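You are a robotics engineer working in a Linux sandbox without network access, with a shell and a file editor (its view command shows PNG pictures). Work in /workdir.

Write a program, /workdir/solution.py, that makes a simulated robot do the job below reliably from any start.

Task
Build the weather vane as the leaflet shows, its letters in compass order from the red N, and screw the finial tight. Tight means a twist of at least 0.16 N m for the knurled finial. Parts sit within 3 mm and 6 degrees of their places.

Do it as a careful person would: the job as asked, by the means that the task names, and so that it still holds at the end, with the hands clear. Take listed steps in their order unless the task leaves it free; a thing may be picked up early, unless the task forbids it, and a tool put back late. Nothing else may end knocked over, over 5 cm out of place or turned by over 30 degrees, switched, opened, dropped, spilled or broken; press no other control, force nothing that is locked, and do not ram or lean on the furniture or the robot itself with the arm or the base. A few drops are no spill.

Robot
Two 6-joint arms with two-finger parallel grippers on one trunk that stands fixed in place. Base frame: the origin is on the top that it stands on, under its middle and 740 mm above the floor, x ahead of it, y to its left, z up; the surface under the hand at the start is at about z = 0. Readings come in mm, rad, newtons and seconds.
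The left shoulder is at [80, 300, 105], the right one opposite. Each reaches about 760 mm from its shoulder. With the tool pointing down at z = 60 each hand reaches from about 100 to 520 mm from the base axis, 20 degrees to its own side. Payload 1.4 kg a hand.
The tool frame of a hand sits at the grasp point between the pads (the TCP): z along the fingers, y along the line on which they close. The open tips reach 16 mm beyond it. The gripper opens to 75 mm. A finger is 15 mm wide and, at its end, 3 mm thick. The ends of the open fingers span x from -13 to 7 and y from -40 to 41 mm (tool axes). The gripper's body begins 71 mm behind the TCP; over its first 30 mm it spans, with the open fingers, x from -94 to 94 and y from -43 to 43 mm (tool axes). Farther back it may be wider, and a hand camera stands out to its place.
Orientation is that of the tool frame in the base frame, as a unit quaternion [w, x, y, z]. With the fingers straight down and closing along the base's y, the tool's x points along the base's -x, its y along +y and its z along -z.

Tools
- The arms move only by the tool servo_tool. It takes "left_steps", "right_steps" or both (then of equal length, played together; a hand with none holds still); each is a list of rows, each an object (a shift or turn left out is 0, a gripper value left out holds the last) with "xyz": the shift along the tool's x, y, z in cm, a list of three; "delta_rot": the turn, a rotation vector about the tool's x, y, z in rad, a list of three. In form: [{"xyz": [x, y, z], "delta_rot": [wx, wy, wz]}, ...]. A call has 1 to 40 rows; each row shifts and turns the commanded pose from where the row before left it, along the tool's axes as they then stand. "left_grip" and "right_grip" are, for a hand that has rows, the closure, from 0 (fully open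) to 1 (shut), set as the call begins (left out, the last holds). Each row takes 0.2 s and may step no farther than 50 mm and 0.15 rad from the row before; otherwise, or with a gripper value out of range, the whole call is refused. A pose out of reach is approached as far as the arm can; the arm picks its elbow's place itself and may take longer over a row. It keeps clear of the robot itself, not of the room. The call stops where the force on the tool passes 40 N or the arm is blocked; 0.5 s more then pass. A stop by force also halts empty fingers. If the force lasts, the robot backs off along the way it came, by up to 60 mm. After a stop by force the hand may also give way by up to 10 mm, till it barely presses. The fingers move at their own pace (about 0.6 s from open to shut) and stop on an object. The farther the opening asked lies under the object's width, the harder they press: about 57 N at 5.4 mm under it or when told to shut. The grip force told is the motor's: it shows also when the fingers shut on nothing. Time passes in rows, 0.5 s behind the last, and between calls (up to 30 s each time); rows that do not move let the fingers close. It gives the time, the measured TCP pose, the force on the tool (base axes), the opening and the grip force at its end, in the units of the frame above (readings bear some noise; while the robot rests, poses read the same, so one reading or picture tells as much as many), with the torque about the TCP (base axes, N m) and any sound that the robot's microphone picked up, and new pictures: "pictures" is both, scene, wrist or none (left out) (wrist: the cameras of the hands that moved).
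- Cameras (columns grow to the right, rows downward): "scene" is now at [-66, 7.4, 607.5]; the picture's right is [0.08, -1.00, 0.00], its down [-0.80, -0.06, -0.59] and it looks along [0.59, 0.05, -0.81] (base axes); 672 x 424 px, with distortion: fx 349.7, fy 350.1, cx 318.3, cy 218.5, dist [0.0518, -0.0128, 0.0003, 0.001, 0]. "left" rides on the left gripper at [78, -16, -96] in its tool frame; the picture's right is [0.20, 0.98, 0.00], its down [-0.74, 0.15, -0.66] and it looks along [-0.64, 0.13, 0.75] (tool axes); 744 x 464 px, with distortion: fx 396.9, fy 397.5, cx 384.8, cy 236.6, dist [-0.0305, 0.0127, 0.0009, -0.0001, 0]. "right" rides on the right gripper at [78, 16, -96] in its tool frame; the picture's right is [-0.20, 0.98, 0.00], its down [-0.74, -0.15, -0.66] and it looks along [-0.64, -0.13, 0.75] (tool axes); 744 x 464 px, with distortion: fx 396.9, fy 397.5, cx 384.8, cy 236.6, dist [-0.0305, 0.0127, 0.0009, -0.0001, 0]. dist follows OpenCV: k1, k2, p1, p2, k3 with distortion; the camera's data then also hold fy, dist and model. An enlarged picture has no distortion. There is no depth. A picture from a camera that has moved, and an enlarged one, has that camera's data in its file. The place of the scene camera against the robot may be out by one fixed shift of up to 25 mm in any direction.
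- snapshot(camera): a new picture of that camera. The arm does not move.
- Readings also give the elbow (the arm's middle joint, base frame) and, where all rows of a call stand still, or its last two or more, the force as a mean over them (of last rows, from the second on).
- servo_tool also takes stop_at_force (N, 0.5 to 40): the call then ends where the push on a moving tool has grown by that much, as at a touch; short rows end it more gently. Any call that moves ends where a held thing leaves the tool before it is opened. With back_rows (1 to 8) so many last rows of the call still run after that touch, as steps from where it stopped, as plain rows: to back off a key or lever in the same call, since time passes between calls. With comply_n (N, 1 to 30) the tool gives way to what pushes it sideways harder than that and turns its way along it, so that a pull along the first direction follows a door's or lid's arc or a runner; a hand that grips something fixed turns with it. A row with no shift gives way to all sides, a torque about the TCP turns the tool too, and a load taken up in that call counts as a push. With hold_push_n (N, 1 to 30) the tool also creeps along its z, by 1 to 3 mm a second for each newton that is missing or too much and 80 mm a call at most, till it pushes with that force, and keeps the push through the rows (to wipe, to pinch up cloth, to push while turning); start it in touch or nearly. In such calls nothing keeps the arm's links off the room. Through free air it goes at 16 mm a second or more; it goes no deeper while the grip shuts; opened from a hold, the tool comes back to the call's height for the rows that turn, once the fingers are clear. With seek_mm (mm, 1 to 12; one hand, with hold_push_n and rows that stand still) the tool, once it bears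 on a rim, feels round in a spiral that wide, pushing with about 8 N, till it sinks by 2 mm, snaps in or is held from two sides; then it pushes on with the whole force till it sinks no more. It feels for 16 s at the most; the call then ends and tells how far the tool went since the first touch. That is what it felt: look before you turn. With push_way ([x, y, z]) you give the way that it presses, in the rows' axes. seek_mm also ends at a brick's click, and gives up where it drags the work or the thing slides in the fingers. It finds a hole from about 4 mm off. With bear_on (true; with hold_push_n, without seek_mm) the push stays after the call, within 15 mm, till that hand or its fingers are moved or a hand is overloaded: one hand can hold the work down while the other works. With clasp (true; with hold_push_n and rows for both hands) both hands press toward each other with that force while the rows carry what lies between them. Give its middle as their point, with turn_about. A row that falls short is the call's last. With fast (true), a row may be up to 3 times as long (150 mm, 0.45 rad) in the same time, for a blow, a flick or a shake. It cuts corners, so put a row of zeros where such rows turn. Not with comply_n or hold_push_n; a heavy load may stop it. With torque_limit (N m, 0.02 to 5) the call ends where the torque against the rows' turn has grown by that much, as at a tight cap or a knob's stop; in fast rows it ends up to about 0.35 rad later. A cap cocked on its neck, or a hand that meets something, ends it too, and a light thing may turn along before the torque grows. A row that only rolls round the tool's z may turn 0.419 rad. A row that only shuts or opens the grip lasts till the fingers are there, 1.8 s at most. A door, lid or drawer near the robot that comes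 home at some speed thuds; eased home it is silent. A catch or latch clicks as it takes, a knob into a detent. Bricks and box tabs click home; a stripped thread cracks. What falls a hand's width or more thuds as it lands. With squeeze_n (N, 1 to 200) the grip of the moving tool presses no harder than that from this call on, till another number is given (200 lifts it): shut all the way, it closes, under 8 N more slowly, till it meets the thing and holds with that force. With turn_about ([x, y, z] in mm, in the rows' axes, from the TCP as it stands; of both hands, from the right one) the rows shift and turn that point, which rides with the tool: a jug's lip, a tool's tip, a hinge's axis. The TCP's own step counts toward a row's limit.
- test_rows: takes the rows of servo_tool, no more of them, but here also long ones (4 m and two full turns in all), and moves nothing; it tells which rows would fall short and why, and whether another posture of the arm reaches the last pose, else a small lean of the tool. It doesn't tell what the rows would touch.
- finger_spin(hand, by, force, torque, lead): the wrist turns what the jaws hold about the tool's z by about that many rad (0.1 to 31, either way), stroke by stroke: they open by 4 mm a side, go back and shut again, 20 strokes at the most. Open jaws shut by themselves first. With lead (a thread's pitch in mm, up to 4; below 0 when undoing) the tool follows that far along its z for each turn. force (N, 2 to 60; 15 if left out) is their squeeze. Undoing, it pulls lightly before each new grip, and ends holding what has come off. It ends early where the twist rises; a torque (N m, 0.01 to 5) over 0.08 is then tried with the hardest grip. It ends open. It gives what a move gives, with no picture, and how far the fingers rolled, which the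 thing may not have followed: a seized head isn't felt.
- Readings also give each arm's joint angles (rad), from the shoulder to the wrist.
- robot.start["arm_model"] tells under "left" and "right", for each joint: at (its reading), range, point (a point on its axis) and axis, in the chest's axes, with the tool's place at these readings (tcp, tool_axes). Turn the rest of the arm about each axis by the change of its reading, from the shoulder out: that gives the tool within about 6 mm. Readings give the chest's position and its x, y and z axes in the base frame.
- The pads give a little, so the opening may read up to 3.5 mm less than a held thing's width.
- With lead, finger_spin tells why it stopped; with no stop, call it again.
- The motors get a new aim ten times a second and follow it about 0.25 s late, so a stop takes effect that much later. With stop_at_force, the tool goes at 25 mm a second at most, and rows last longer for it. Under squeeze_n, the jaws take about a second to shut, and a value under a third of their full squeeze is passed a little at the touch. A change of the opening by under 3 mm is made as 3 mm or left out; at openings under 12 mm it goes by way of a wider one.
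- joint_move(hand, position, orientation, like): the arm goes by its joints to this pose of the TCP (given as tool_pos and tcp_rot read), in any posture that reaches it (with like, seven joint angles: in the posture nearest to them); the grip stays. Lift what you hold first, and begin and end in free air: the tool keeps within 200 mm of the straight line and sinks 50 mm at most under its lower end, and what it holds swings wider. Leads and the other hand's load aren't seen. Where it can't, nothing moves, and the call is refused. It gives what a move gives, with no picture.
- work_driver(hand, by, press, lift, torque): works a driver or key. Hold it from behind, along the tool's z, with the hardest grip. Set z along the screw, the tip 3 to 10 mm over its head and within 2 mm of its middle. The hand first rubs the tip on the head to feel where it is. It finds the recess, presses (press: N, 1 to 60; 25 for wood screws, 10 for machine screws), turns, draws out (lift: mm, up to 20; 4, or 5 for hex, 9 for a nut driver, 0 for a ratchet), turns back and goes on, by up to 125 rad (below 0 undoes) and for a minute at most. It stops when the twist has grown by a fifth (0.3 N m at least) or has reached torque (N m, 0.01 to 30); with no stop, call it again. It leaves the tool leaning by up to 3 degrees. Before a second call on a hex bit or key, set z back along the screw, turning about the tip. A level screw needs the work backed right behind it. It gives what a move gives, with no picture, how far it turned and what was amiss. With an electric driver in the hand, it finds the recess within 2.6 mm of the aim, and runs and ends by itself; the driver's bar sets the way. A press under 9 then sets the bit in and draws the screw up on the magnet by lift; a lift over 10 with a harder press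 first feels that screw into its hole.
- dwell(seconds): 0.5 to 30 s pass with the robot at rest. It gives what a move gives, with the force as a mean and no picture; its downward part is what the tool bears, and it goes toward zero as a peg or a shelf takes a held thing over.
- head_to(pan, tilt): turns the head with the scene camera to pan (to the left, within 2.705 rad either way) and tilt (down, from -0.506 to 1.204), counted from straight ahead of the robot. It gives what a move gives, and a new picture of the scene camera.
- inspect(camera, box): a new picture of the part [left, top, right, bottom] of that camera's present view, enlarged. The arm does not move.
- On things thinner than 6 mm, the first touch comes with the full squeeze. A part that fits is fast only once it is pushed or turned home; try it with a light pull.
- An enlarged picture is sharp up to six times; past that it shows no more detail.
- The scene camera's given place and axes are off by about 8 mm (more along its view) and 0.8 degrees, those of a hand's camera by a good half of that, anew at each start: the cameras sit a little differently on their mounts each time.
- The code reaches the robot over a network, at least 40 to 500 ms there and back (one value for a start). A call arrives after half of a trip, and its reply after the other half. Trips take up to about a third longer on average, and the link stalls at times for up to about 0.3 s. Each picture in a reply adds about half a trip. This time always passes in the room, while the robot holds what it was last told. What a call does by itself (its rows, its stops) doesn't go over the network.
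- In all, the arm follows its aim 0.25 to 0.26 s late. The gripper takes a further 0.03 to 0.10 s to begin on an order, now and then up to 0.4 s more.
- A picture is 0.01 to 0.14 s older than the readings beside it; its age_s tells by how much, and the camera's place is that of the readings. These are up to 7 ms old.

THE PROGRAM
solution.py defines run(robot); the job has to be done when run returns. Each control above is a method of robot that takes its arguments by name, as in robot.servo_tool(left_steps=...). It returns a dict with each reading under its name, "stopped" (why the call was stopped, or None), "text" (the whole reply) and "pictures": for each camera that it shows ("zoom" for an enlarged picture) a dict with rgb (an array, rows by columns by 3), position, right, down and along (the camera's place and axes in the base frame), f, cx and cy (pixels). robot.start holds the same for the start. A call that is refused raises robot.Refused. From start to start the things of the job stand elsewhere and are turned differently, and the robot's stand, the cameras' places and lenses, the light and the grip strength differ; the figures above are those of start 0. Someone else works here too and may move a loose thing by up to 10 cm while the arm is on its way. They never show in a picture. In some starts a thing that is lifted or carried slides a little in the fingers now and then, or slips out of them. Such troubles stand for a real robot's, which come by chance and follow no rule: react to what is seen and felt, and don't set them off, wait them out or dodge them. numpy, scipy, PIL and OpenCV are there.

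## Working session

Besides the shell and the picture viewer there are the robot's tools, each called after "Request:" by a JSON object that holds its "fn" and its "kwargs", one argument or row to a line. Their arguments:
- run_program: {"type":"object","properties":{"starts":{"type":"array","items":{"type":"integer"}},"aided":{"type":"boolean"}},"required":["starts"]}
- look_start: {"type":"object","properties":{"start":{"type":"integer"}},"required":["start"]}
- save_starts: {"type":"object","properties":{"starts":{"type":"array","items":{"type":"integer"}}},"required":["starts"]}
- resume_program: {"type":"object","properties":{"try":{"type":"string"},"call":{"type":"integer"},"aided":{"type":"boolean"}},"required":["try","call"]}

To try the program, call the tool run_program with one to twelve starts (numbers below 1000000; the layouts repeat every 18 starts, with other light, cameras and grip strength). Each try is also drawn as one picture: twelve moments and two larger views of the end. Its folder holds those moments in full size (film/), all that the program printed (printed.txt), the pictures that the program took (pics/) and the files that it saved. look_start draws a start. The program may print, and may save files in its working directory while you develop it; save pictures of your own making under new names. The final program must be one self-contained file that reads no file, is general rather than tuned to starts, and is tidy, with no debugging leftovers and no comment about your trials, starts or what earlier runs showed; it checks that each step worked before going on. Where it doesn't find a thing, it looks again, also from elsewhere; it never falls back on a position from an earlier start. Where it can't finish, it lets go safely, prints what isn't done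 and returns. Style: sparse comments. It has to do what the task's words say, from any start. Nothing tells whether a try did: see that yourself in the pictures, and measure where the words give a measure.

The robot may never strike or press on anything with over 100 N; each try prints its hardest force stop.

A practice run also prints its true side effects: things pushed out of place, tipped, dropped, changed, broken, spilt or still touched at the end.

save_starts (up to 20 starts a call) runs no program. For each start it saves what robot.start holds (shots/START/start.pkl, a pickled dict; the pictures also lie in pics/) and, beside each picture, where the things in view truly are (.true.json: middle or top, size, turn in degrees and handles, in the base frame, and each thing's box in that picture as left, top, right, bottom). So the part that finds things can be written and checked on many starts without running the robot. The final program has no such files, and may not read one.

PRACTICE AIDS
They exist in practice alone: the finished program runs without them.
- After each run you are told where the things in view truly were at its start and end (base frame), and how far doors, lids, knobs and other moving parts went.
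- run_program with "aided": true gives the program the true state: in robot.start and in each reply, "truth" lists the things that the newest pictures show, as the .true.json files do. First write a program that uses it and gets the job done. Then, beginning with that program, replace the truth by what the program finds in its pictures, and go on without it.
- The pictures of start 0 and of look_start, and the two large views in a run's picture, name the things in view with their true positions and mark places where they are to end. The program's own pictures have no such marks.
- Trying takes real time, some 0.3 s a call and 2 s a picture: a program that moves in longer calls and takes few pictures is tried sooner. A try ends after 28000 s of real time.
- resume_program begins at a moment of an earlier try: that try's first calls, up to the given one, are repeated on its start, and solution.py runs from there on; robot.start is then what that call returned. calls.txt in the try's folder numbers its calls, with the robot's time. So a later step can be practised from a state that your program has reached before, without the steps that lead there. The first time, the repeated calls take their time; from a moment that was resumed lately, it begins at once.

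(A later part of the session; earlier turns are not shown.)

```bash
cd /workdir && cat src/l_build.py src/g_find.py | head -620 | tail -620 | cut -c1-220 | head -264
```

```text
# ---------------------------------------------------------------- the job

EASY, FAIR, POOR, PATIENCE = 7.0, 15.0, 36.0, 8


class Builder(Worker):
    def __init__(self, rig, bench):
        super().__init__(rig, bench)
        self.tight, self.searched, self.round = False, False, 0

    def due(self):
        """The host of the next parts by the leaflet, and their kinds."""
        bench = self.bench
        stack = bench.on(bench.foot)
        for hub in stack:
            riders = [t.kind for t in bench.on(hub)]
            if len(riders) < WAYS.get(hub.kind, 0):
                return hub, [CUP] if hub.kind is HUB3 else [kind for kind in LETTERS if kind not in riders]
        return bench.foot, list(STACK[len(stack):len(stack) + 1])

    def sites(self, kind, host):
        """Where a part of a kind may go on a host; on the foot, that is with any turn about the mast."""
        if host is self.bench.foot:
            seat = self.bench.seat_of(kind)
            entry, way = (MAST_TOP - seat[2, 3], 'screw' if kind is FINIAL else 'slide') if kind in STACK else (PEG, 'peg')
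            return [Site(host, S @ seat, entry, way) for S in turns(24)]
        angles = np.arange(WAYS[host.kind]) * host.kind.period
        for rider in self.bench.on(host):
            at = heading(rider.T[:3, 3])
            if kind is CUP:
                angles = angles[abs(wrap(angles - at)) > 0.5]
            else:
                angles = angles[abs(wrap(angles - at + (LETTERS.index(kind) - LETTERS.index(rider.kind)) * PI / 2)) < 0.5]
        return [Site(host, pose(R=rz(a)) @ SOCKET, PEG, 'peg') for a in angles]

    def overhang(self, kind):
        """What will stand out from the vane by the time that a part of a kind is taken."""
        level = self.bench.seat_of(kind)[2, 3]
        return self.bench.swept([k for k in (CUP, *LETTERS) if self.bench.seat_of(k)[2, 3] <= level and kind not in LETTERS], True)

    def onward_cost(self, part, without=(), early=False):
        """What it would cost to fit a part from where it lies, with its hub turned to suit."""
        bench, kind = self.bench, part.kind
        free = [t for t in bench.fitted() if kind not in STACK and any(s.kind is (HUB3 if kind is CUP else HUB4) for s in t.chain())]
        options = pick_options(bench, part, without, self.overhang(kind) if early else ())
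        return plan_transfer(bench, part, options, self.sites(kind, bench.foot), [*free, *without]).cost

    def next_cost(self, part):
        return min(self.onward_cost(part), 15 + pick_cost(pick_options(self.bench, part)))

    def risk(self, part):
        """What it will cost to pick a part up once the vane has grown."""
        return pick_cost(pick_options(self.bench, part, extra=self.overhang(part.kind)))

    def clearing(self, kinds):
        """The move, if any is needed, that takes a later part from where the growing vane would shut it in."""
        bench = self.bench
        for part in [t for t in bench.on(None) if t.kind in PARTS and t.kind not in kinds and t.clearings < 2]:
            later = self.risk(part)
            options = pick_options(bench, part) if later > 5.5 else []
            if pick_cost(options) + 1.5 < later:
                plan = plan_put_down(bench, part, options, lambda: self.onward_cost(part, early=True), self.round)
                if plan.cost < np.inf:
                    return plan
        return None

    def choose(self, parts, host):
        """The best next move: straight to the vane, after a turn of the hub, by way of the table, clearing a neighbour, or a shove."""
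        bench = self.bench
        options = {part: pick_options(bench, part) for part in parts}
        best = cheaper(plan_transfer(bench, part, options[part], self.sites(part.kind, host)) for part in parts)
        if best.cost > EASY and host is not bench.foot:
            plans = [plan for part in parts for plan in plan_with_turn(bench, part, options[part], self.sites(part.kind, host))]
            for plan in sorted(plans, key=lambda plan: plan.cost)[:8]:
                if plan.cost >= best.cost or not plan.turn:
                    break
                plan.sweep = self.choose_sweep(host, plan.turn)
                plan.cost += max(0.0, plan.sweep.cost - 8) / 2
                best = cheaper([best, plan])
        for part in parts:
            if best.cost > FAIR:
                plan = plan_put_down(bench, part, options[part], lambda: self.onward_cost(part) + 3, self.round)
                best = cheaper([best, plan])
        for part in parts:
            near = [t for t in bench.on(None) if t.kind in PARTS and t.clearings < 3 and t not in parts and norm(t.middle() - part.middle()) < t.solid.radius + 110]
            for other in near if best.cost > FAIR else []:
                cost = self.onward_cost(part, [other])
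                if cost + 5 < best.cost:
                    best = cheaper([best, plan_put_down(bench, other, pick_options(bench, other), lambda: cost + 3 + self.risk(other), self.round)])
        for part in parts:
            if part.shoves < 7 and (best.cost == np.inf or best.cost > POOR and pick_cost(options[part]) > POOR / 2):
                best = cheaper([best, plan_shove(bench, part, lambda: 10 + self.next_cost(part))])
        return best

    def choose_sweep(self, hub, turn):
        """Leads a hub through as much of a turn as a hand does well at once."""
        plans = [plan_sweep(self.bench, hub, turn / parts) for parts in (1, 1.5, 2, 3, 4.5) if parts == 1 or abs(turn / parts) > 0.3]
        return min(plans, key=lambda plan: plan.cost + 5 * abs(turn / (plan.turn or 1e-6)))

    def begin(self):
        """Calibrates the hands' cameras, parks the arms and surveys the table."""
        for hand, arm in self.arms.items():
            arm.follow([vec(arm.q[0], -0.35, 1.7, 1.25, 0, 0)], 200)
            arm.sync(arm.order)
            arm.follow([vec(-0.3 * SIDE[hand], -0.2, 1.9, 1.3, 0, 0)], 200, learn=0.7)
            self.calibrate_camera(arm)
            arm.follow([vec(SIDE[hand], -0.3, 1.5, 1.3, 0, 0), PARK[hand]], 220, learn=0.7)
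        self.rig.turn_head(0.0, 0.9)
        self.bench.survey()
        for arm in self.arms.values():
            self.calibrate_arm(arm)

    def deliver(self, arm, host, kinds, wish=None):
        """Takes a held part to the vane if it is due and can get there, and else to the table."""
        bench, part = self.bench, arm.held
        if bench.on(host) and host is not bench.foot:
            self.find_hub(host, [self.arms[OTHER[arm.hand]]])
        options = [(arm, inv(part.T)[None], vec(arm.width), vec(0), np.eye(4)[None])]
        if wish and wish.site.way == 'lay':
            plan = plan_transfer(bench, part, options, [wish.site])
        else:
            plan = plan_transfer(bench, part, options, self.sites(part.kind, host)) if part.kind in kinds else Plan()
        if plan.cost > max(FAIR, wish.cost + 5 if wish else 0):
            plan = cheaper([plan, plan_put_down(bench, part, options, lambda: 8 + min(40, self.onward_cost(part, early=True)), self.round)])
        for tilt in (0.3, 0.7, 1.1, 1.5):
            if plan.cost == np.inf:
                plan = plan_put_down(bench, part, options, lambda: 0.0, self.round, tilt)
        if plan.cost == np.inf:
            raise Trouble(f'there is no place for the {part.kind.name}')
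        note('DELIVER', plan.site.way, plan.cost, plan.height)  #dbg
        if plan.site.way == 'lay':
            self.lay(plan)
        else:
            self.place(plan, self.post_watcher(plan))

    def advance(self):
        """Makes the next move; gives False when there is none left."""
        bench = self.bench
        host, kinds = self.due()
        for arm in self.arms.values():
            if arm.held:
                self.deliver(arm, host, kinds if arm.fumbles < 2 else [])
                return True
        if not kinds:
            return self.finish()
        for part in bench.on(None):
            if part.kind in PARTS and not part.checked:
                self.examine(part)
                return True
        parts = [t for t in bench.on(None) if t.kind in kinds]
        if bench.missing(PARTS) and not (parts and self.searched):
            self.searched = True
            self.look_around()
            if not any(t.kind in kinds for t in bench.on(None)):
                raise Trouble(f'the {kinds[0].name} is not found')
            return True
        plan = host is not bench.foot and self.clearing(kinds) or self.choose(parts, host)
        if plan.cost == np.inf:
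            for part in parts:
                part.checked, part.quality = False, part.quality - 0.2
            raise Trouble(f'no hand gets at the {parts[0].kind.name}')
        note('PLAN', plan.part.kind.name, plan.arm.hand, *((plan.site.way, plan.cost, plan.width, plan.height, plan.turn / DEG) if plan.shove is None else ('SHOVE', plan.cost, plan.shove, plan.rest[:3, 3])))  #dbg
        if plan.shove is not None:
            plan.part.shoves += 1
            self.shove(plan)
        elif plan.turn:
            self.sweep(host, plan.sweep)
        else:
            plan.part.clearings += plan.part.kind not in kinds
            if plan.site.way != 'lay':
                self.post_watcher(plan)
            self.pick(plan)
            self.deliver(plan.arm, host, kinds, plan)
        return True

    def finish(self):
        """Screws the finial tight and looks the vane over; gives True if something is left to do."""
        bench = self.bench
        if not self.tight:
            self.screw(bench.on(bench.foot)[-1])
            self.tight = True
        for arm in self.arms.values():
            self.park(arm)
        for hub in bench.on(bench.foot):
            for rider in bench.on(hub):
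                rider.checked = False
        bench.review()
        return bool(self.due()[1])

    def get_clear(self, arm):
        """Lets go of nothing but air, and draws a hand back from whatever it is near."""
        if arm.held and arm.shut_past(arm.width):
            self.bench.things.remove(arm.held)
            arm.held = None
        if not arm.held and arm.opening < arm.width + PLAY:
            arm.grip(arm.width + 2 * PLAY)
        if self.bench.obstacles(arm).of_arm(arm, arm.q[None], arm.opening, arm.load())[0] < 12:
            if arm.held:
                over_mast = arm.held.kind in STACK and norm((arm.held.world() - self.bench.foot.T)[:2, 3]) < 30
                arm.follow(arm.line(shifted(arm.frame.T, max(25, (MAST_TOP + 15 - arm.held.world()[2, 3]) * over_mast) * EZ)), 50)
            else:
                self.back_off(arm)

    def recover(self):
        """Gets the hands clear and looks at everything anew."""
        for step in (self.get_clear, self.park):
            for arm in self.arms.values():
                step(arm)
        self.bench.review()

    def build(self):
        """Works till the vane is complete or nothing gets better; gives what is left undone."""
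        troubles, most, failed = 0, 0, None
        for self.round in range(self.round, 150):
            learnt = {arm: arm.fixes for arm in self.arms.values()}
            try:
                if self.bench.sight is None:
                    self.begin()
                elif failed:
                    self.recover()
                failed = None
                checkpoint(self)  #dbg
                if not self.advance():
                    return None
            except Exception as trouble:
                note('TROUBLE', trouble if isinstance(trouble, Trouble) else traceback.format_exc())  #dbg
                failed, troubles = str(trouble), troubles + 1
                arm, q = self.rig.aim
                arm.mishaps.append(fk(arm, q))
                for arm in self.arms.values():
                    arm.fumbles += 1
                    if learnt[arm]:
                        arm.calibrate(learnt[arm])
            count = len(self.bench.fitted())
            most, troubles = max(most, count), troubles * (count <= most)
            if troubles > PATIENCE:
                break
        return failed or 'the moves ran out'

    def give_up(self):
        """Lays down what is held and parks the arms."""
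        for arm in self.arms.values():
            for step in (self.get_clear, lambda arm: arm.held and self.deliver(arm, self.bench.foot, []), self.park):
                try:
                    step(arm)
                except Exception as trouble:
                    print(f'The {arm.hand} hand is not clear: {trouble}')


def run(robot):
    robot = Counted(robot)  #dbg
    rig = Rig(robot)
    builder = Builder(rig, Bench(rig))
    why = builder.build()
    if why:
        builder.give_up()
        undone = Counter(PARTS) - Counter(t.kind for t in builder.bench.fitted())
        print(f'Stopped: {why}.')
        print('Not fitted:', ', '.join(kind.name for kind in undone.elements()) or 'nothing', '- the finial is', 'tight.' if builder.tight else 'not tight.')
    else:
        print('The weather vane is built and its finial is tight.')
    note('END', why, rig.reply['time_s'])  #dbg
```

```bash
cd /workdir && cat src/g_find.py
```

```text
# ---------------------------------------------------------------- finding things

FLAT = (15, 15, 0.7, 0.4, 0.4, 15)
LOOSE = (15, 15, 5, 20, 20, 20)
WIDE_REACHES = (6, 4.5, 3, 2, 1.4, 1.0)


class Thing(Frame):
    def __init__(self, kind, T):
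        super().__init__(T, solid=kind.solid)
        self.kind, self.quality, self.clearings, self.shoves = kind, 0.0, 0, 0
        self.checked = self.disturbed = False

    def balls(self):
        return np.c_[apply(self.world(), self.kind.balls[:, :3]), self.kind.balls[:, 3]]

    def middle(self):
        return apply(self.world(), self.solid.centre)

    def leans(self):
        up = self.world()[2, :3]
        if self.kind in ROUND:
            return min(abs(math.acos(up[2] * 0.99999) - math.acos(R[2, 2] * 0.99999)) for R in self.kind.rests) > 0.2
        return min(norm(up - R[2]) for R in self.kind.rests) > 0.3

    def attach(self, parent):
        self.T, self.parent = self.world() if parent is None else inv(parent.world()) @ self.world(), parent
        self.expect(self.T, None)


def resting(kind, R, place):
    """The pose with attitude R that touches the table and has its middle over a place."""
    P = kind.solid.points @ R.T
    return pose(np.r_[(place - R @ kind.solid.centre)[:2], -P[:, 2].min()], R)


def stitch(views, f=1000.0):
    """One view from several enlargements of the same camera."""
    low = np.min([-v.centre / v.f for v in views], 0) * f
    size = (np.max([(v.size - 1 - v.centre) / v.f for v in views], 0) * f - low).astype(int)
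    rgb = np.zeros((size[1], size[0], 3), np.uint8)
    for v in views:
        k = f / v.f
        cv2.warpAffine(v.rgb, np.c_[k * np.eye(2), -k * v.centre - low], tuple(size), rgb, cv2.INTER_LINEAR, cv2.BORDER_TRANSPARENT)
    return View(rgb, f, -low, views[0].frame, views[0].blockers)


class Sight:
    """A view of the table, with its pixels sorted by their colour against the table's."""

    def __init__(self, view, wall):
        self.view, self.plain, self.tried, self.edges = view, {}, {}, {}
        log = np.log(view.smooth + 8)
        small = cv2.resize(log, None, fx=1 / 8, fy=1 / 8, interpolation=cv2.INTER_AREA)
        y, x = np.indices(small.shape[:2]) * 8.0 + 3.5
        T = view.frame.world()
        rays = np.dstack([(np.dstack([x, y]) - view.centre) / view.f, np.ones_like(x)]) @ T[:3, :3].T
        P = T[:3, 3] - rays * T[2, 3] / np.minimum(rays[..., 2:], -0.01)
        x, y = P[..., 0], abs(P[..., 1])
        table = (x > 40) & (x < wall + 25) & (y < 590) & (np.hypot(x, y) > 88) & ((x > 102) | (y < 192))
        pixels = small[table] if table.any() else small.reshape(-1, 3)
        level = np.median(pixels[pixels.sum(1) >= np.percentile(pixels.sum(1), 40)], 0) + 0 * small
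        for tolerance in (0.2, 0.12, 0.08, 0.06):
            d = small - level
            bare = ((abs(d.mean(2)) < tolerance) & (np.ptp(d, axis=2) < 0.6 * tolerance) & table).astype(np.float32)
            level = (cv2.GaussianBlur(bare[..., None] * small, (0, 0), 9) + 0.003 * level) / (cv2.GaussianBlur(bare, (0, 0), 9)[..., None] + 0.003)
        sides = P[ndimage.binary_opening(bare > 0, iterations=2), 1]
        self.corners = vec(0, -560), vec(wall - 25, 560)
        if len(sides):
            table &= (P[..., 1] > sides.min() - 10) & (P[..., 1] < sides.max() + 10)
            self.corners[0][1], self.corners[1][1] = sides.min() + 40, sides.max() - 40
        size = log.shape[1::-1]
        r, g, b = np.moveaxis(log - cv2.resize(level.astype(np.float32), size), 2, 0)
        light, red, yellow = (r + g) / 2, r - g, g - b
        warm = red - 0.15 * yellow
        self.table = cv2.resize(table.astype(np.uint8), size) & (view.rgb.max(2) > 0)
        for frame, _ in view.blockers:
            for C in [apply(inv(T) @ frame.world(), piece.points) for piece in frame.solid.pieces]:
                if C[:, 2].min() > 5:
                    cv2.fillConvexPoly(self.table, cv2.convexHull(view.pixels(C).astype(np.int32)), 0)
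        self.colours = {'dark': (light < -0.85) & (abs(red) < 0.3) & (yellow < 0.9), 'green': (light < -0.5) & (red < -0.07),
                        'red': red > 0.8, 'copper': (warm > 0.32) & (red < 0.85), 'brass': (yellow > 0.55) & (warm < 0.11) & (red > 0.08) & (light > -1.3),
                        'wood': (yellow > 0.18) & (abs(warm - 0.2) < 0.09) & (light > -1.4),
                        'steel': (yellow + 0.3 * light < -0.065) & (light > -1.1) & (abs(red) < 0.13)}

    def mask(self, balls, spare=1.5):
        out = np.zeros(self.table.shape, np.uint8)
        C = apply(inv(self.view.frame.world()), balls[:, :3])
        for u, z, r in zip(self.view.pixels(C), C[:, 2], balls[:, 3]):
            if z > 2 * r and abs(u).max() < 1e4:
                cv2.circle(out, (int(u[0]), int(u[1])), int((r + spare) / z * self.view.f) + 1, 1, -1)
        return out > 0

    def free(self, colour, known, hidden):
        """Where a colour shows that known things don't explain; from some sides copper looks like wood."""
        def masked(things, spare):
            return self.mask(np.vstack([hidden] + [t.balls() for t in things]), spare)

        paint = self.colours[colour] | (self.colours['wood'] & ~masked(known, 4) if colour == 'copper' else False)
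        return paint & (self.table > 0) & ~masked([t for t in known if t.kind.colour != 'wood'], 1.5)

    def silhouettes(self, colour):
        """A view that shows only where a colour is."""
        if colour not in self.plain:
            mask = cv2.medianBlur(self.colours[colour].astype(np.uint8) * 200, 7)
            self.plain[colour] = View(np.dstack([mask] * 3), self.view.f, self.view.centre, self.view.frame, self.view.blockers, 0.0)
        return self.plain[colour]

    def mm(self, u):
        return norm(self.view.on_level(u, 15) - self.view.frame.world()[:3, 3]) / self.view.f

    def seeds(self, free, blur, count):
        """The middles of the largest patches in a mask."""
        mm = 4 * self.mm(self.view.size / 2)
        small = cv2.resize(free.astype(np.float32), None, fx=0.25, fy=0.25, interpolation=cv2.INTER_AREA)
        density = cv2.GaussianBlur(small, (0, 0), blur / mm) - cv2.GaussianBlur(small, (0, 0), 3 * blur / mm)
        peaks = np.argwhere((density >= ndimage.maximum_filter(density, int(2.5 * blur / mm) | 1)) & (density > 0.05))
        return [p[::-1] * 4.0 + 1.5 for p in sorted(peaks, key=lambda p: -density[tuple(p)])[:count]]

    def fill(self, thing, others=()):
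        """The share of a thing's visible body that has its colour."""
        P, eye = apply(thing.world(), core_of(thing.kind)), self.view.frame.world()[:3, 3]
        seen = self.view.inside(self.view.project(P))
        for other in list(others) + [f for f, _ in self.view.blockers]:
            O = inv(other.world())
            seen &= ~other.solid.hides(apply(O, eye), apply(O, P), grow=0.5)
        u = self.view.project(P[seen]).round().astype(int)
        colours = [thing.kind.colour] + ['wood'] * (thing.kind is FISH)
        return float(np.any([self.colours[c][u[:, 1], u[:, 0]] for c in colours], 0).mean()) if len(u) else 0.0

    def guesses(self, kind, seed, free, attitudes):
        """The poses near a seed, one for each of the best attitudes, whose body lies on its colour and outline on edges."""
        view, mm, size = self.view, self.mm(seed), kind.solid.radius
        yaws = np.arange(0, 2 * PI, min(0.26, 8 / size))
        poses = []
        for R in attitudes:
            T = resting(kind, R, np.zeros(3))
            place = view.on_level(seed, apply(T, kind.solid.centre)[2]) * (1, 1, 0)
            upright = abs(R[2, 2]) > 0.999
            poses.append(pose(place, rz(yaws[yaws < (kind.period if upright else 2 * PI)])) @ T)
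        poses, counts = np.concatenate(poses), [len(turned) for turned in poses]
        scale = max(1, round(max(1.3, size / 45) / mm))
        reach = int(min(0.75 * size, 60) / mm / scale) + 2
        paint = cv2.resize(free.astype(np.float32), None, fx=1 / scale, fy=1 / scale, interpolation=cv2.INTER_AREA)
        cells = ((view.project(apply(poses, core_of(kind))) + 0.5) / scale).astype(int)

        def painted(cells, d, paint):
            x = np.clip(cells[..., :1] + d, 0, paint.shape[1] - 1)
            y = np.clip(cells[..., 1:] + d, 0, paint.shape[0] - 1)
            return paint[y[..., None], x[..., None, :]].mean(-3)

        d = np.arange(-reach, reach + 1)
        soft = cv2.GaussianBlur(paint, (0, 0), 1.2)
        rough = np.concatenate([painted(cells[k:k + 200], d[::3], soft).max((1, 2)) for k in range(0, len(cells), 200)])
        found = []
        ends = np.cumsum([0] + counts)
        for k in {*np.argsort(-rough)[:60], *(a + rough[a:b].argmax() for a, b in zip(ends, ends[1:]))}:
            thing = Thing(kind, poses[k])
            outline = Outline(view, thing, most=140)
            if len(outline.P) > 10:
                around = ((outline.u + outline.normal * (1.5 / mm + 1.5 * scale))[outline.rim] + 0.5) / scale
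                score = (outline.scores(scale, reach) / outline.weight.sum() + 0.35 * painted(cells[k], d, paint)
                         - 0.35 * painted(around.astype(int), d, paint))
                y, x = np.unravel_index(score.argmax(), score.shape)
                middle = thing.middle()
                shift = view.on_level(view.project(middle) + vec(d[x], d[y]) * scale, middle[2]) - middle
                found.append((score.max(), shifted(poses[k], shift)))
        return [T for _, T in sorted(found, key=lambda f: -f[0])]

    def judge(self, thing, others, sigma, reaches=WIDE_REACHES, search=0.0):
        """Fits a thing to the view and rates the result."""
        falls = thing.kind.leans and others is not None
        near = [o for o in others or [] if o is not thing]
        if falls:
            settle(thing, self.view.frame.world()[:3, 3], near)
        pivot = Frame(pose(thing.middle()), sigma=sigma)
        thing.attach(pivot)
        if thing.kind.colour in ('wood', 'green'):
            Fit([self.silhouettes(thing.kind.colour)], [thing], reaches=reaches[:-1], most=160, others=near)
            reaches = reaches[-2:]
        fit = Fit([self.view], [thing], search, reaches, 160, others=near)
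        thing.attach(None)
        if falls:
            settle(thing, self.view.frame.world()[:3, 3], near)
            fit = Fit([self.view], [thing], reaches=reaches[-2:], most=160, others=near, loose={thing: (3, 3, 0.2, 0.5, 0.5, 2)})
        thing.quality = self.quality(fit.outlines[0], near)
        return thing

    def edges_of(self, thing):
        key = thing.kind, thing.world().tobytes()
        if key not in self.edges:
            self.edges[key] = Outline(self.view, thing, most=2000).u
        return self.edges[key]

    def quality(self, outline, others):
        """How well a thing is borne out by edges that no other thing accounts for, and by its colour."""
        known = cKDTree(np.vstack([np.zeros((1, 2))] + [self.edges_of(other) for other in others]))
        outline.weight = outline.weight * np.where(known.query(outline.u)[0] * outline.mm > 2, 1, 0.01)
        framed = self.view.inside(self.view.project(apply(outline.body.world(), core_of(outline.body.kind)))).mean()
        shown = framed * outline.weight.sum() / max(outline.whole, 1.0)
        return outline.support() * min(1.0, 0.6 + 0.65 * self.fill(outline.body, others)) * min(1.0, 0.4 + 1.5 * shown)

    def rate(self, thing, free, others):
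        """A thing's quality, less for colour that it leaves unexplained and for leaning on nothing."""
        u, mm = self.view.project(thing.middle()), self.mm(self.view.project(thing.middle()))
        r = (thing.solid.radius + 40) / mm
        low, high = np.clip(u - r, 0, self.view.size - 2).astype(int), np.clip(u + r, 2, self.view.size).astype(int)
        paint = free[low[1]:high[1], low[0]:high[0]]
        shape = np.ones(paint.shape, np.uint8)
        for piece in thing.solid.pieces:
            cv2.fillConvexPoly(shape, cv2.convexHull((self.view.project(apply(thing.world(), piece.points)) - low).round().astype(np.int32)), 0)
        away = np.minimum(cv2.distanceTransform(shape, cv2.DIST_L2, 3), 1e3) * mm
        spill = 6 if thing.kind.colour == 'steel' else 3
        rating = thing.quality * (0.55 + 0.45 * paint[away < spill].sum() / (paint[away < 26].sum() + 1))
        if thing.leans():
            balls = thing.balls()
            gap = min([ball_gaps(balls[None, :, :3], balls[:, 3], o.balls()).min() for o in others] + [FAR])
            steep = max(0.0, abs(thing.T[2, 0]) - 0.35) * (thing.kind in (CUP, FISH, *LETTERS))
            rating -= (0.02 if gap < 8 else 0.15) + 0.6 * steep
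        on_table = (thing.middle()[:2] == np.clip(thing.middle()[:2], *self.corners)).all()
        return rating if on_table and paint[away < 2].sum() > 0.2 * (away < 0.5).sum() else 0.0

    def best(self, kind, seed, free, others, leaning):
        """Ratings and poses for a thing of a kind near a seed, the likeliest first."""
        attitudes, sigma = (kind.leans, LOOSE) if leaning else (kind.rests, FLAT if kind not in (FISH, CUP) else (15, 15, 1.5, 3, 3, 15))
        things = [self.judge(Thing(kind, T), others, sigma) for T in self.guesses(kind, seed, free, attitudes)[:12 if leaning else 6]]
        found = sorted([(self.rate(t, free, others), t) for t in things], key=lambda f: -f[0])
        rng = np.random.default_rng(0)
        for k in range(16 if leaning and found and found[0][0] > 0.3 else 0):
            start = found[k % 2 % len(found)][1]
            thing = self.judge(Thing(kind, turning(rot(rng.normal(0, 0.2, 3)), start.middle()) @ start.T), others, sigma)
            found = sorted(found + [(self.rate(thing, free, others), thing)], key=lambda f: -f[0])
        return found

    def hunt(self, kinds, known, hidden, leaning, least, ghosts=()):
        """Looks for things of one colour among the patches that no known thing explains; ghosts are finds that proved false."""
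        kinds, found = list(kinds), []
        while kinds:
            free = self.free(kinds[0].colour, known + found, hidden)
            options = []
            for seed in self.seeds(free, 8.0, 2 * len(kinds) + 3):
                near = [t for t in known + found if norm(self.view.project(t.middle()) - seed) * self.mm(seed) < t.solid.radius + 140]
                for key in [(kind, way, *(seed // 8), len(near)) for kind in dict.fromkeys(kinds) for way in {False, leaning}]:
                    if key not in self.tried:
                        self.tried[key] = self.best(key[0], seed, free, near, key[1])[:1]
                    for _, thing in self.tried[key]:
                        doubts = sum(g.kind is thing.kind and norm(g.middle() - thing.middle()) < 35 for g in ghosts)
                        options.append((self.rate(thing, free, near) - 0.1 * doubts, thing))
            rating, thing = max(options, key=lambda o: o[0], default=(0, None))
            if rating < least:
                break
            thing.quality = rating
            found.append(thing)
            kinds.remove(thing.kind)
        return found


def settle(thing, eye, others):
    """Slides a thing along the line of sight till it lies on the table or on other things."""
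    away = unit(thing.middle() - eye)
    P = apply(thing.T, thing.solid.P[::5])
    slide = -P[:, 2].min() / away[2]
    near = [(inv(o.world()), piece) for o in others if o.kind.colour in ('wood', 'green') for piece in o.solid.pieces
            if norm(apply(o.world(), piece.centre) - thing.middle()) < piece.radius + thing.solid.radius]
    for back in np.arange(0, 50, 2.0):
        if all(piece.depth(apply(T, P + (slide - back) * away)).min() > -1.0 for T, piece in near):
            thing.T = shifted(thing.T, (slide - back) * away)
            return


def core_of(kind):
    """Some points spread through the body of a kind."""
    balls = kind.balls[kind.balls[:, 2] < 60]
    return balls[np.linspace(0, len(balls) - 1, min(len(balls), 40)).astype(int), :3]


def find_wall(view):
    """How far ahead the table ends."""
    x, y = grid(np.arange(560, 1000, 4.0), np.linspace(-420, -60, 13))
    u = np.clip(view.project(np.c_[x, y, 0 * x]), 0, view.size - 1).astype(int)
    level = np.median(view.smooth[u[:, 1], u[:, 0], 2].reshape(-1, 13), 1)
    return float(x[::13][np.argmax(level[:-3] - level[3:]) + 1])


def find_leaflet(view, wall):
    found = []
    for x, y, yaw in zip(*grid(wall - vec(200, 260), np.arange(-450, 560, 80), np.arange(-15, 16, 3) * DEG)):
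        thing = Thing(LEAFLET, pose((x, y, 0), rz(yaw)))
        outline = Outline(view, thing, most=150, self_hiding=False)
        if len(outline.P) > 10:
            score = outline.scores(2, 12)
            j, i = np.unravel_index(score.argmax(), score.shape)
            middle = thing.middle()
            thing.T = shifted(thing.T, view.on_level(view.project(middle) + vec(i - 12, j - 12) * 2, middle[2]) - middle)
            found.append((score.max(), thing))
    best = [t for _, t in sorted(found, key=lambda f: -f[0])[:8]]
    for thing in best:
        thing.expect(thing.T, (30, 30, 2, 0.3, 2, 8))
        thing.quality = Fit([view], [thing], reaches=(14, 10, 7, 5, 3), most=200).support()
        thing.expect(thing.T, None)
    return max(best, key=lambda t: t.quality)


def letters_in(sight, T, kinds):
    """The letters that stand in the sockets of a rack at pose T."""
    options = [(sight.judge(Thing(kind, T @ pose(seat, ry(0.04))), None, (4, 4, 1, 2, 2, 3), WIDE_REACHES[2:], 7), k)
               for kind in kinds for k, seat in enumerate(RACK_SEATS)]
    found = {}
    for thing, k in sorted(options, key=lambda o: -o[0].quality):
        if thing.quality > 0.42 and k not in found and all(t.kind is not thing.kind for t in found.values()):
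            found[k] = thing
    return list(found.values())


def find_racks(sight, known, hidden, kinds):
    """Both racks, and the letters in the one that holds them."""
    cell = 4.0
    x, y = np.mgrid[0:800:cell, -600:600:cell]
    u = sight.view.project(np.dstack([x, y, 0 * x + 8])).astype(np.float32)
    wood = cv2.remap((sight.colours['wood'] * sight.table * ~sight.mask(hidden)).astype(np.float32), u[..., 0], u[..., 1], cv2.INTER_LINEAR)
    yaws, spots = np.arange(0, 180, 2) * DEG, np.dstack([*np.mgrid[-36:37, -36:37] * cell, np.zeros((73, 73))])
    boards = [np.clip((vec(54, 129, 9) - abs(spots @ rz(yaw))).min(2) / cell, 0, 1) for yaw in yaws]
    cover = np.array([cv2.filter2D(wood, -1, board / board.sum(), borderType=cv2.BORDER_CONSTANT) for board in boards])
    found = []
    for _ in range(2):
        k, i, j = np.unravel_index(cover.argmax(), cover.shape)
        if cover[k, i, j] > 0.5:
            racks = [sight.judge(Thing(CUP_RACK, pose((x[i, j], y[i, j], 0), rz(yaws[k] + turn))), known, FLAT) for turn in (0, PI)]
            letters, rack = max(((letters_in(sight, r.T, kinds), r) for r in racks), key=lambda o: sum(t.quality for t in o[0]) + o[1].quality)
            found += [sight.judge(Thing(LETTER_RACK, rack.T), letters, FLAT) if letters else rack] + letters
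        cover[:, np.hypot(x - x[i, j], y - y[i, j]) < 100] = 0
    return found


def calibrate_scene(view, things, search):
    """Corrects the scene camera by the arms' base plates and by things that stand flat on the table."""
    plates = [Frame(pose(BASE[hand]), sigma=(30, 30, 0.1, 0.1, 0.1, 2), solid=BASE_PLATE) for hand in SIDE]
    for plate_frame in plates:
        Fit([view], [plate_frame], search, (3, 2, 1.5))
    for thing in things:
        thing.expect(pose(thing.T[:3, 3] * (1, 1, 0), rz(heading(thing.T[:3, 0]))), (40, 40, 0.3, 0.1, 0.1, 10))
    view.frame.expect(pose(), (15, 15, 15, 1, 1, 1))
    for slack in (8, 2, 0.5):
        for plate_frame in plates:
            plate_frame.expect(plate_frame.mean, (slack, slack, 0.1, 0.1, 0.1, slack / 4))
        Fit([view], plates + things, reaches=(slack / 3 + 2, 1.5), most=200)
    for frame in things + [view.frame]:
        frame.expect(frame.T, None)
```

```bash
cd /workdir && cat src/c_parts.py | sed -n 1,169p
```

```text
# ---------------------------------------------------------------- the parts (mm; origin on the bore or peg, at the seat)

MAST_TOP, COLLAR, BORE = 252.0, 30.0, 4.4
HUB_HEIGHT, SOCKET_R, PEG = 22.0, 21.3, 18.0
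RACK_SEATS = [vec(-20, y, 32) for y in (-96, -32, 32, 96)]


def drum(r, z0, z1, bevel=0.6, n=40):
    return lathe([(r - bevel, z0), (r, z0 + bevel), (r, z1 - bevel), (r - bevel, z1)], n)


def square(centre, width):
    return np.array([(-1, -1, 0), (1, -1, 0), (1, 1, 0), (-1, 1, 0)]) * width / 2 + centre


def beads(a, b, r):
    """Balls (x, y, z, radius) along a line: the shape that is kept clear of."""
    n = int(norm(vec(*b) - a) / max(r, 4.0)) + 2
    return np.c_[np.linspace(a, b, n), np.full(n, float(r))]


def bore_marks(height):
    return [(ring(BORE, height, 24), EZ), (ring(BORE, 0, 24), -EZ)]


def pegged(width):
    peg = Piece([(x * w, y * w, z) for x in (-1, 1) for y in (-1, 1) for w, z in ((4, 0), (4, 2 - PEG), (2.5, -PEG))])
    return [box((0, 0, 7), vec(width, width, 14)), peg], [beads((0, 0, 6.5), (0, 0, 7.5), 7.5), beads((0, 0, -4), (0, 0, -14), 4.6)]


class Kind:
    def __init__(self, name, colour, pieces, balls, marks=(), step=1.2):
        self.name, self.colour = name, colour
        self.solid = Solid(pieces, marks, step, TONES[colour])
        self.balls = np.vstack(balls).astype(float)


def make_sleeve(name, colour, height):
    return Kind(name, colour, [drum(9, 0, height)], [beads((0, 0, 8), (0, 0, height - 8), 9.5)], bore_marks(height))


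def make_hub(name, colour, ways):
    turns = [rz(k * 2 * PI / ways) for k in range(ways)]
    pieces = [drum(14.5, 0, HUB_HEIGHT)] + [box(R @ vec(SOCKET_R, 0, 11), vec(14.6, 14.6, HUB_HEIGHT), R) for R in turns]
    marks = bore_marks(HUB_HEIGHT) + [(square(vec(SOCKET_R, 0, HUB_HEIGHT), 8.7) @ R.T, EZ) for R in turns]
    balls = [beads(R @ vec(r, 0, 7), R @ vec(r, 0, 15), 8.3) for R in turns for r in (7, SOCKET_R)]
    return Kind(name, colour, pieces, balls, marks)


def make_letter(name, colour, *lines):
    pieces, balls = pegged(12.6)
    pieces.append(rod(6.3, 85, 7, 3))
    balls.append(beads((10, 0, 7), (82, 0, 7), 3))
    for line in lines:
        for a, b in zip(line, line[1:]):
            pieces.append(stroke(a, b, 5, 4))
            balls.append(beads((a[0], 0, a[1]), (b[0], 0, b[1]), 2.8))
    return Kind(name, colour, pieces, balls)


def make_cup():
    pieces, balls = pegged(12.3)
    bowl = pose((56.8, 3, 7), rx(PI / 2))
    pieces += [rod(6.1, 36.3, 7, 3), lathe([(21 * math.cos(a), 21 * math.sin(a)) for a in np.linspace(0, 1.5, 9)], 32, bowl)]
    balls += [beads((9, 0, 7), (36, 0, 7), 3), [(56.8, -6, 7, 12)],
              np.c_[apply(bowl, ring(16.5, 4, 14)), np.full(14, 5)], np.c_[apply(bowl, ring(11, 11, 8)), np.full(8, 5.5)]]
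    return Kind('wind cup', 'steel', pieces, balls, [(apply(bowl, ring(19.9, 0, 40)), EY)])


def make_fish():
    def both(points):
        return [(x, 13 + s * z) for x, z in points for s in (1, -1)]

    pieces = [drum(10, 0, 26), rod(-24, 77, 13, 3), plate(both([(77, 12), (106, 0.1)]), 5),
              plate(both([(-23.5, 3), (-31, 11), (-53, 18), (-79.5, 14), (-104, 2.7)]), 1.8),
              plate(both([(-104, 2.7), (-124, 17)]), 1.8)]
    balls = [beads((0, 0, 8), (0, 0, 18), 10.5), beads((-120, 0, 13), (-13, 0, 13), 3), beads((13, 0, 13), (103, 0, 13), 3)]
    for s in (1, -1):
        for line in ([(-32, 8), (-53, 15), (-79, 11), (-97, 3)], [(-111, 4), (-122, 14)], [(79, 9), (95, 2)]):
            balls += [beads((a[0], 0, 13 + s * a[1]), (b[0], 0, 13 + s * b[1]), 3) for a, b in zip(line, line[1:])]
    return Kind('fish pointer', 'copper', pieces, balls, bore_marks(26), 1.6)


def make_finial():
    pieces = [drum(8, 0, 5, 0.5, 32), lathe([(13.4, 5.4), (14, 6), (14, 15.8), (13.4, 16.4), (5, 19)], 40),
              lathe([(5, 19), (3.2, 22.3)], 20), lathe([(3.2, 22.3), (6.1, 25), (6.7, 27), (6, 29), (2.8, 34.2)], 20),
              lathe([(2.8, 34.2), (0.9, 42)], 12)]
    balls = [np.c_[ring(8.5, 11, 10), np.full(10, 6)], [(0, 0, 7, 8), (0, 0, 27, 7), (0, 0, 34, 3), (0, 0, 39, 3)]]
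    return Kind('finial', 'brass', pieces, balls, [(ring(4.3, 0, 24), -EZ)], 1.0)


def make_foot():
    pieces = [lathe([(68, 3), (68, 10.8), (66.8, 12), (17, 21.6)], 96), lathe([(17, 21.6), (17, COLLAR)], 40),
              lathe([(4, COLLAR), (4, 241), (3.8, 250.2), (2.6, MAST_TOP)], 24)]
    thread = [(ring(r, z, 24), unit(ring(1, 0, 24))) for r, z in ((4, 241.1), (3.8, 250.1))]
    balls = [np.c_[ring(r, z, n), np.full(n, 9)] for r, z, n in ((61, 6, 36), (45, 8, 24), (30, 11, 16), (10, 22, 6))]
    return Kind('foot', 'green', pieces, balls + [beads((0, 0, COLLAR), (0, 0, MAST_TOP - 3), 4.2)], thread * 2, 2.0)


def make_rack(name, seats, posts):
    pieces = [box((0, 0, 6), vec(100, 250, 12))] + [box((x, y, 22), vec(14.6, 14.6, 20)) for x, y, _ in seats]
    balls = [beads((x, -119, 5.5), (x, 119, 5.5), 7.5) for x in np.linspace(-44, 44, 11)]
    balls += [beads((x, y, 17), (x, y, 25), 8.3) for x, y, _ in seats]
    for x, y in posts:
        pieces += [lathe(profile, 20, pose((x, y, 0))) for profile in ([(10, 12), (10, 22)], [(3.7, 22), (3.7, 44)])]
        balls += [[(x, y, 15, 11)], beads((x, y, 26), (x, y, 41), 4)]
    return Kind(name, 'wood', pieces, balls, [(square(seat, 8.7), EZ) for seat in seats] * 2, 2.5)


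def make_leaflet():
    lean = pose(R=ry(30 * DEG))
    balls = [beads(apply(lean, (6, -205, z)), apply(lean, (6, 205, z)), 10) for z in np.arange(6, 297, 14)]
    balls += [beads(apply(lean, (8, y, z)), (150, y, z * 0.866), 12) for y in (-198, 198) for z in np.arange(12, 290, 18)]
    border = apply(lean, [(0, -202, 10), (0, 202, 10), (0, 202, 262), (0, -202, 262)])
    return Kind('leaflet', 'paper', [box(apply(lean, (1, 0, 149.5)), vec(2, 419, 297), lean[:3, :3])], balls, [(border, -lean[:3, 0])], 4)


def make_base_plate():
    rim = [ring(9.3, z, 16) + (25.2 * s, 90 * t, 0) for s in (1, -1) for t in (1, -1) for z in (0.8, 1)]
    return Solid([Piece(np.vstack(rim))], [(ring(2.7, 1, 12) + (19.5, y, 0), EZ) for y in (-89.7, -49.7, 49.7, 89.7)])


S_HALF = [(10.5, 11), (4.4, 15.5), (-3.7, 15.5), (-10, 12), (-11, 6.5), (-7.5, 2)]
LONG_SLEEVE, BRASS_SLEEVE = make_sleeve('long sleeve', 'dark', 50), make_sleeve('brass sleeve', 'brass', 40)
HUB4, HUB3 = make_hub('four-way hub', 'dark', 4), make_hub('three-way hub', 'steel', 3)
CUP, FISH, FINIAL, FOOT = make_cup(), make_fish(), make_finial(), make_foot()
LETTER_RACK, CUP_RACK = make_rack('letter rack', RACK_SEATS, []), make_rack('cup rack', [vec(-20, y, 32) for y in (-100, -34, 32)], [(20, 103)])
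STACK = LONG_SLEEVE, HUB4, LONG_SLEEVE, HUB3, BRASS_SLEEVE, FISH, FINIAL
SEATS, WAYS = COLLAR + np.cumsum([0, 50, HUB_HEIGHT, 50, HUB_HEIGHT, 40, 27.5]), {HUB4: 4, HUB3: 3}
ROUND = LONG_SLEEVE, BRASS_SLEEVE, FINIAL
LEAFLET, BASE_PLATE = make_leaflet(), make_base_plate()
# clockwise as seen from above
LETTERS = [make_letter('north letter', 'red', [(57.7, 44.6), (57.7, 11.8), (82.3, 44.6), (82.3, 11.8)]),
           make_letter('east letter', 'brass', [(67.7 + 11.8 * math.cos(a), 28 + 16 * math.sin(a)) for a in np.arange(13) * PI / 6],
                       [(53.4, 10.8), (82, 45.2)]),
           make_letter('south letter', 'brass', [(69 + x, 28.3 + z) for x, z in S_HALF + [(-x, -z) for x, z in S_HALF[::-1]]]),
           make_letter('west letter', 'brass', [(55.2, 44.6), (68.7, 12.2), (82.2, 44.6)])]
PARTS = [*STACK, *LETTERS, CUP, CUP, CUP]


def tipped(*ups):
    """Attitudes that bring these directions of a part to the top."""
    return [Rot.align_vectors([EZ], [unit(up)])[0].as_matrix() for up in ups]


def any_way_up(n):
    z, a = (np.arange(n) + 0.5) * 2 / n - 1, np.arange(n) * 2.39996
    return tipped(*np.c_[np.sqrt(1 - z * z) * np.cos(a), np.sqrt(1 - z * z) * np.sin(a), z])


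def rolled(slopes, n):
    """Attitudes of a long part with its x at some slopes, rolled any way about that."""
    return tipped(*[(x, math.cos(a), math.sin(a)) for x in slopes for a in np.arange(n) * 2 * PI / n])


# how each kind comes to rest on the table, how it may lean on other things, and the turn after which it looks the same
for kinds, rests, leans, period in (
        ([LONG_SLEEVE, BRASS_SLEEVE], tipped(EZ, EX), tipped((1, 0, 0.4)), PI),
        ([HUB4], tipped(EZ), any_way_up(60)[26:], PI / 2),
        ([HUB3], tipped(EZ), any_way_up(60)[26:], 2 * PI / 3),
        ([CUP], tipped((0.2, 1, 0), (-0.04, -1, 0)), rolled((-0.35, -0.1, 0.15, 0.4), 20), 2 * PI),
        ([FISH], tipped((0.04, 0, 1), (0.04, 0, -1), (0.07, 1, 0), (0.07, -1, 0)), rolled((-0.17, 0, 0.17), 12), 2 * PI),
        ([FINIAL], tipped(EX, EZ), tipped((1, 0, -0.5), (1, 0, 0.5), (1, 0, 1)), 2 * PI),
        (LETTERS, tipped(EY, -EY), rolled((-0.35, 0, 0.35), 18), 2 * PI),
        ([LETTER_RACK, CUP_RACK, FOOT, LEAFLET], tipped(EZ), [], 2 * PI)):
    for kind in kinds:
        kind.rests, kind.leans, kind.period = rests, leans, period
```

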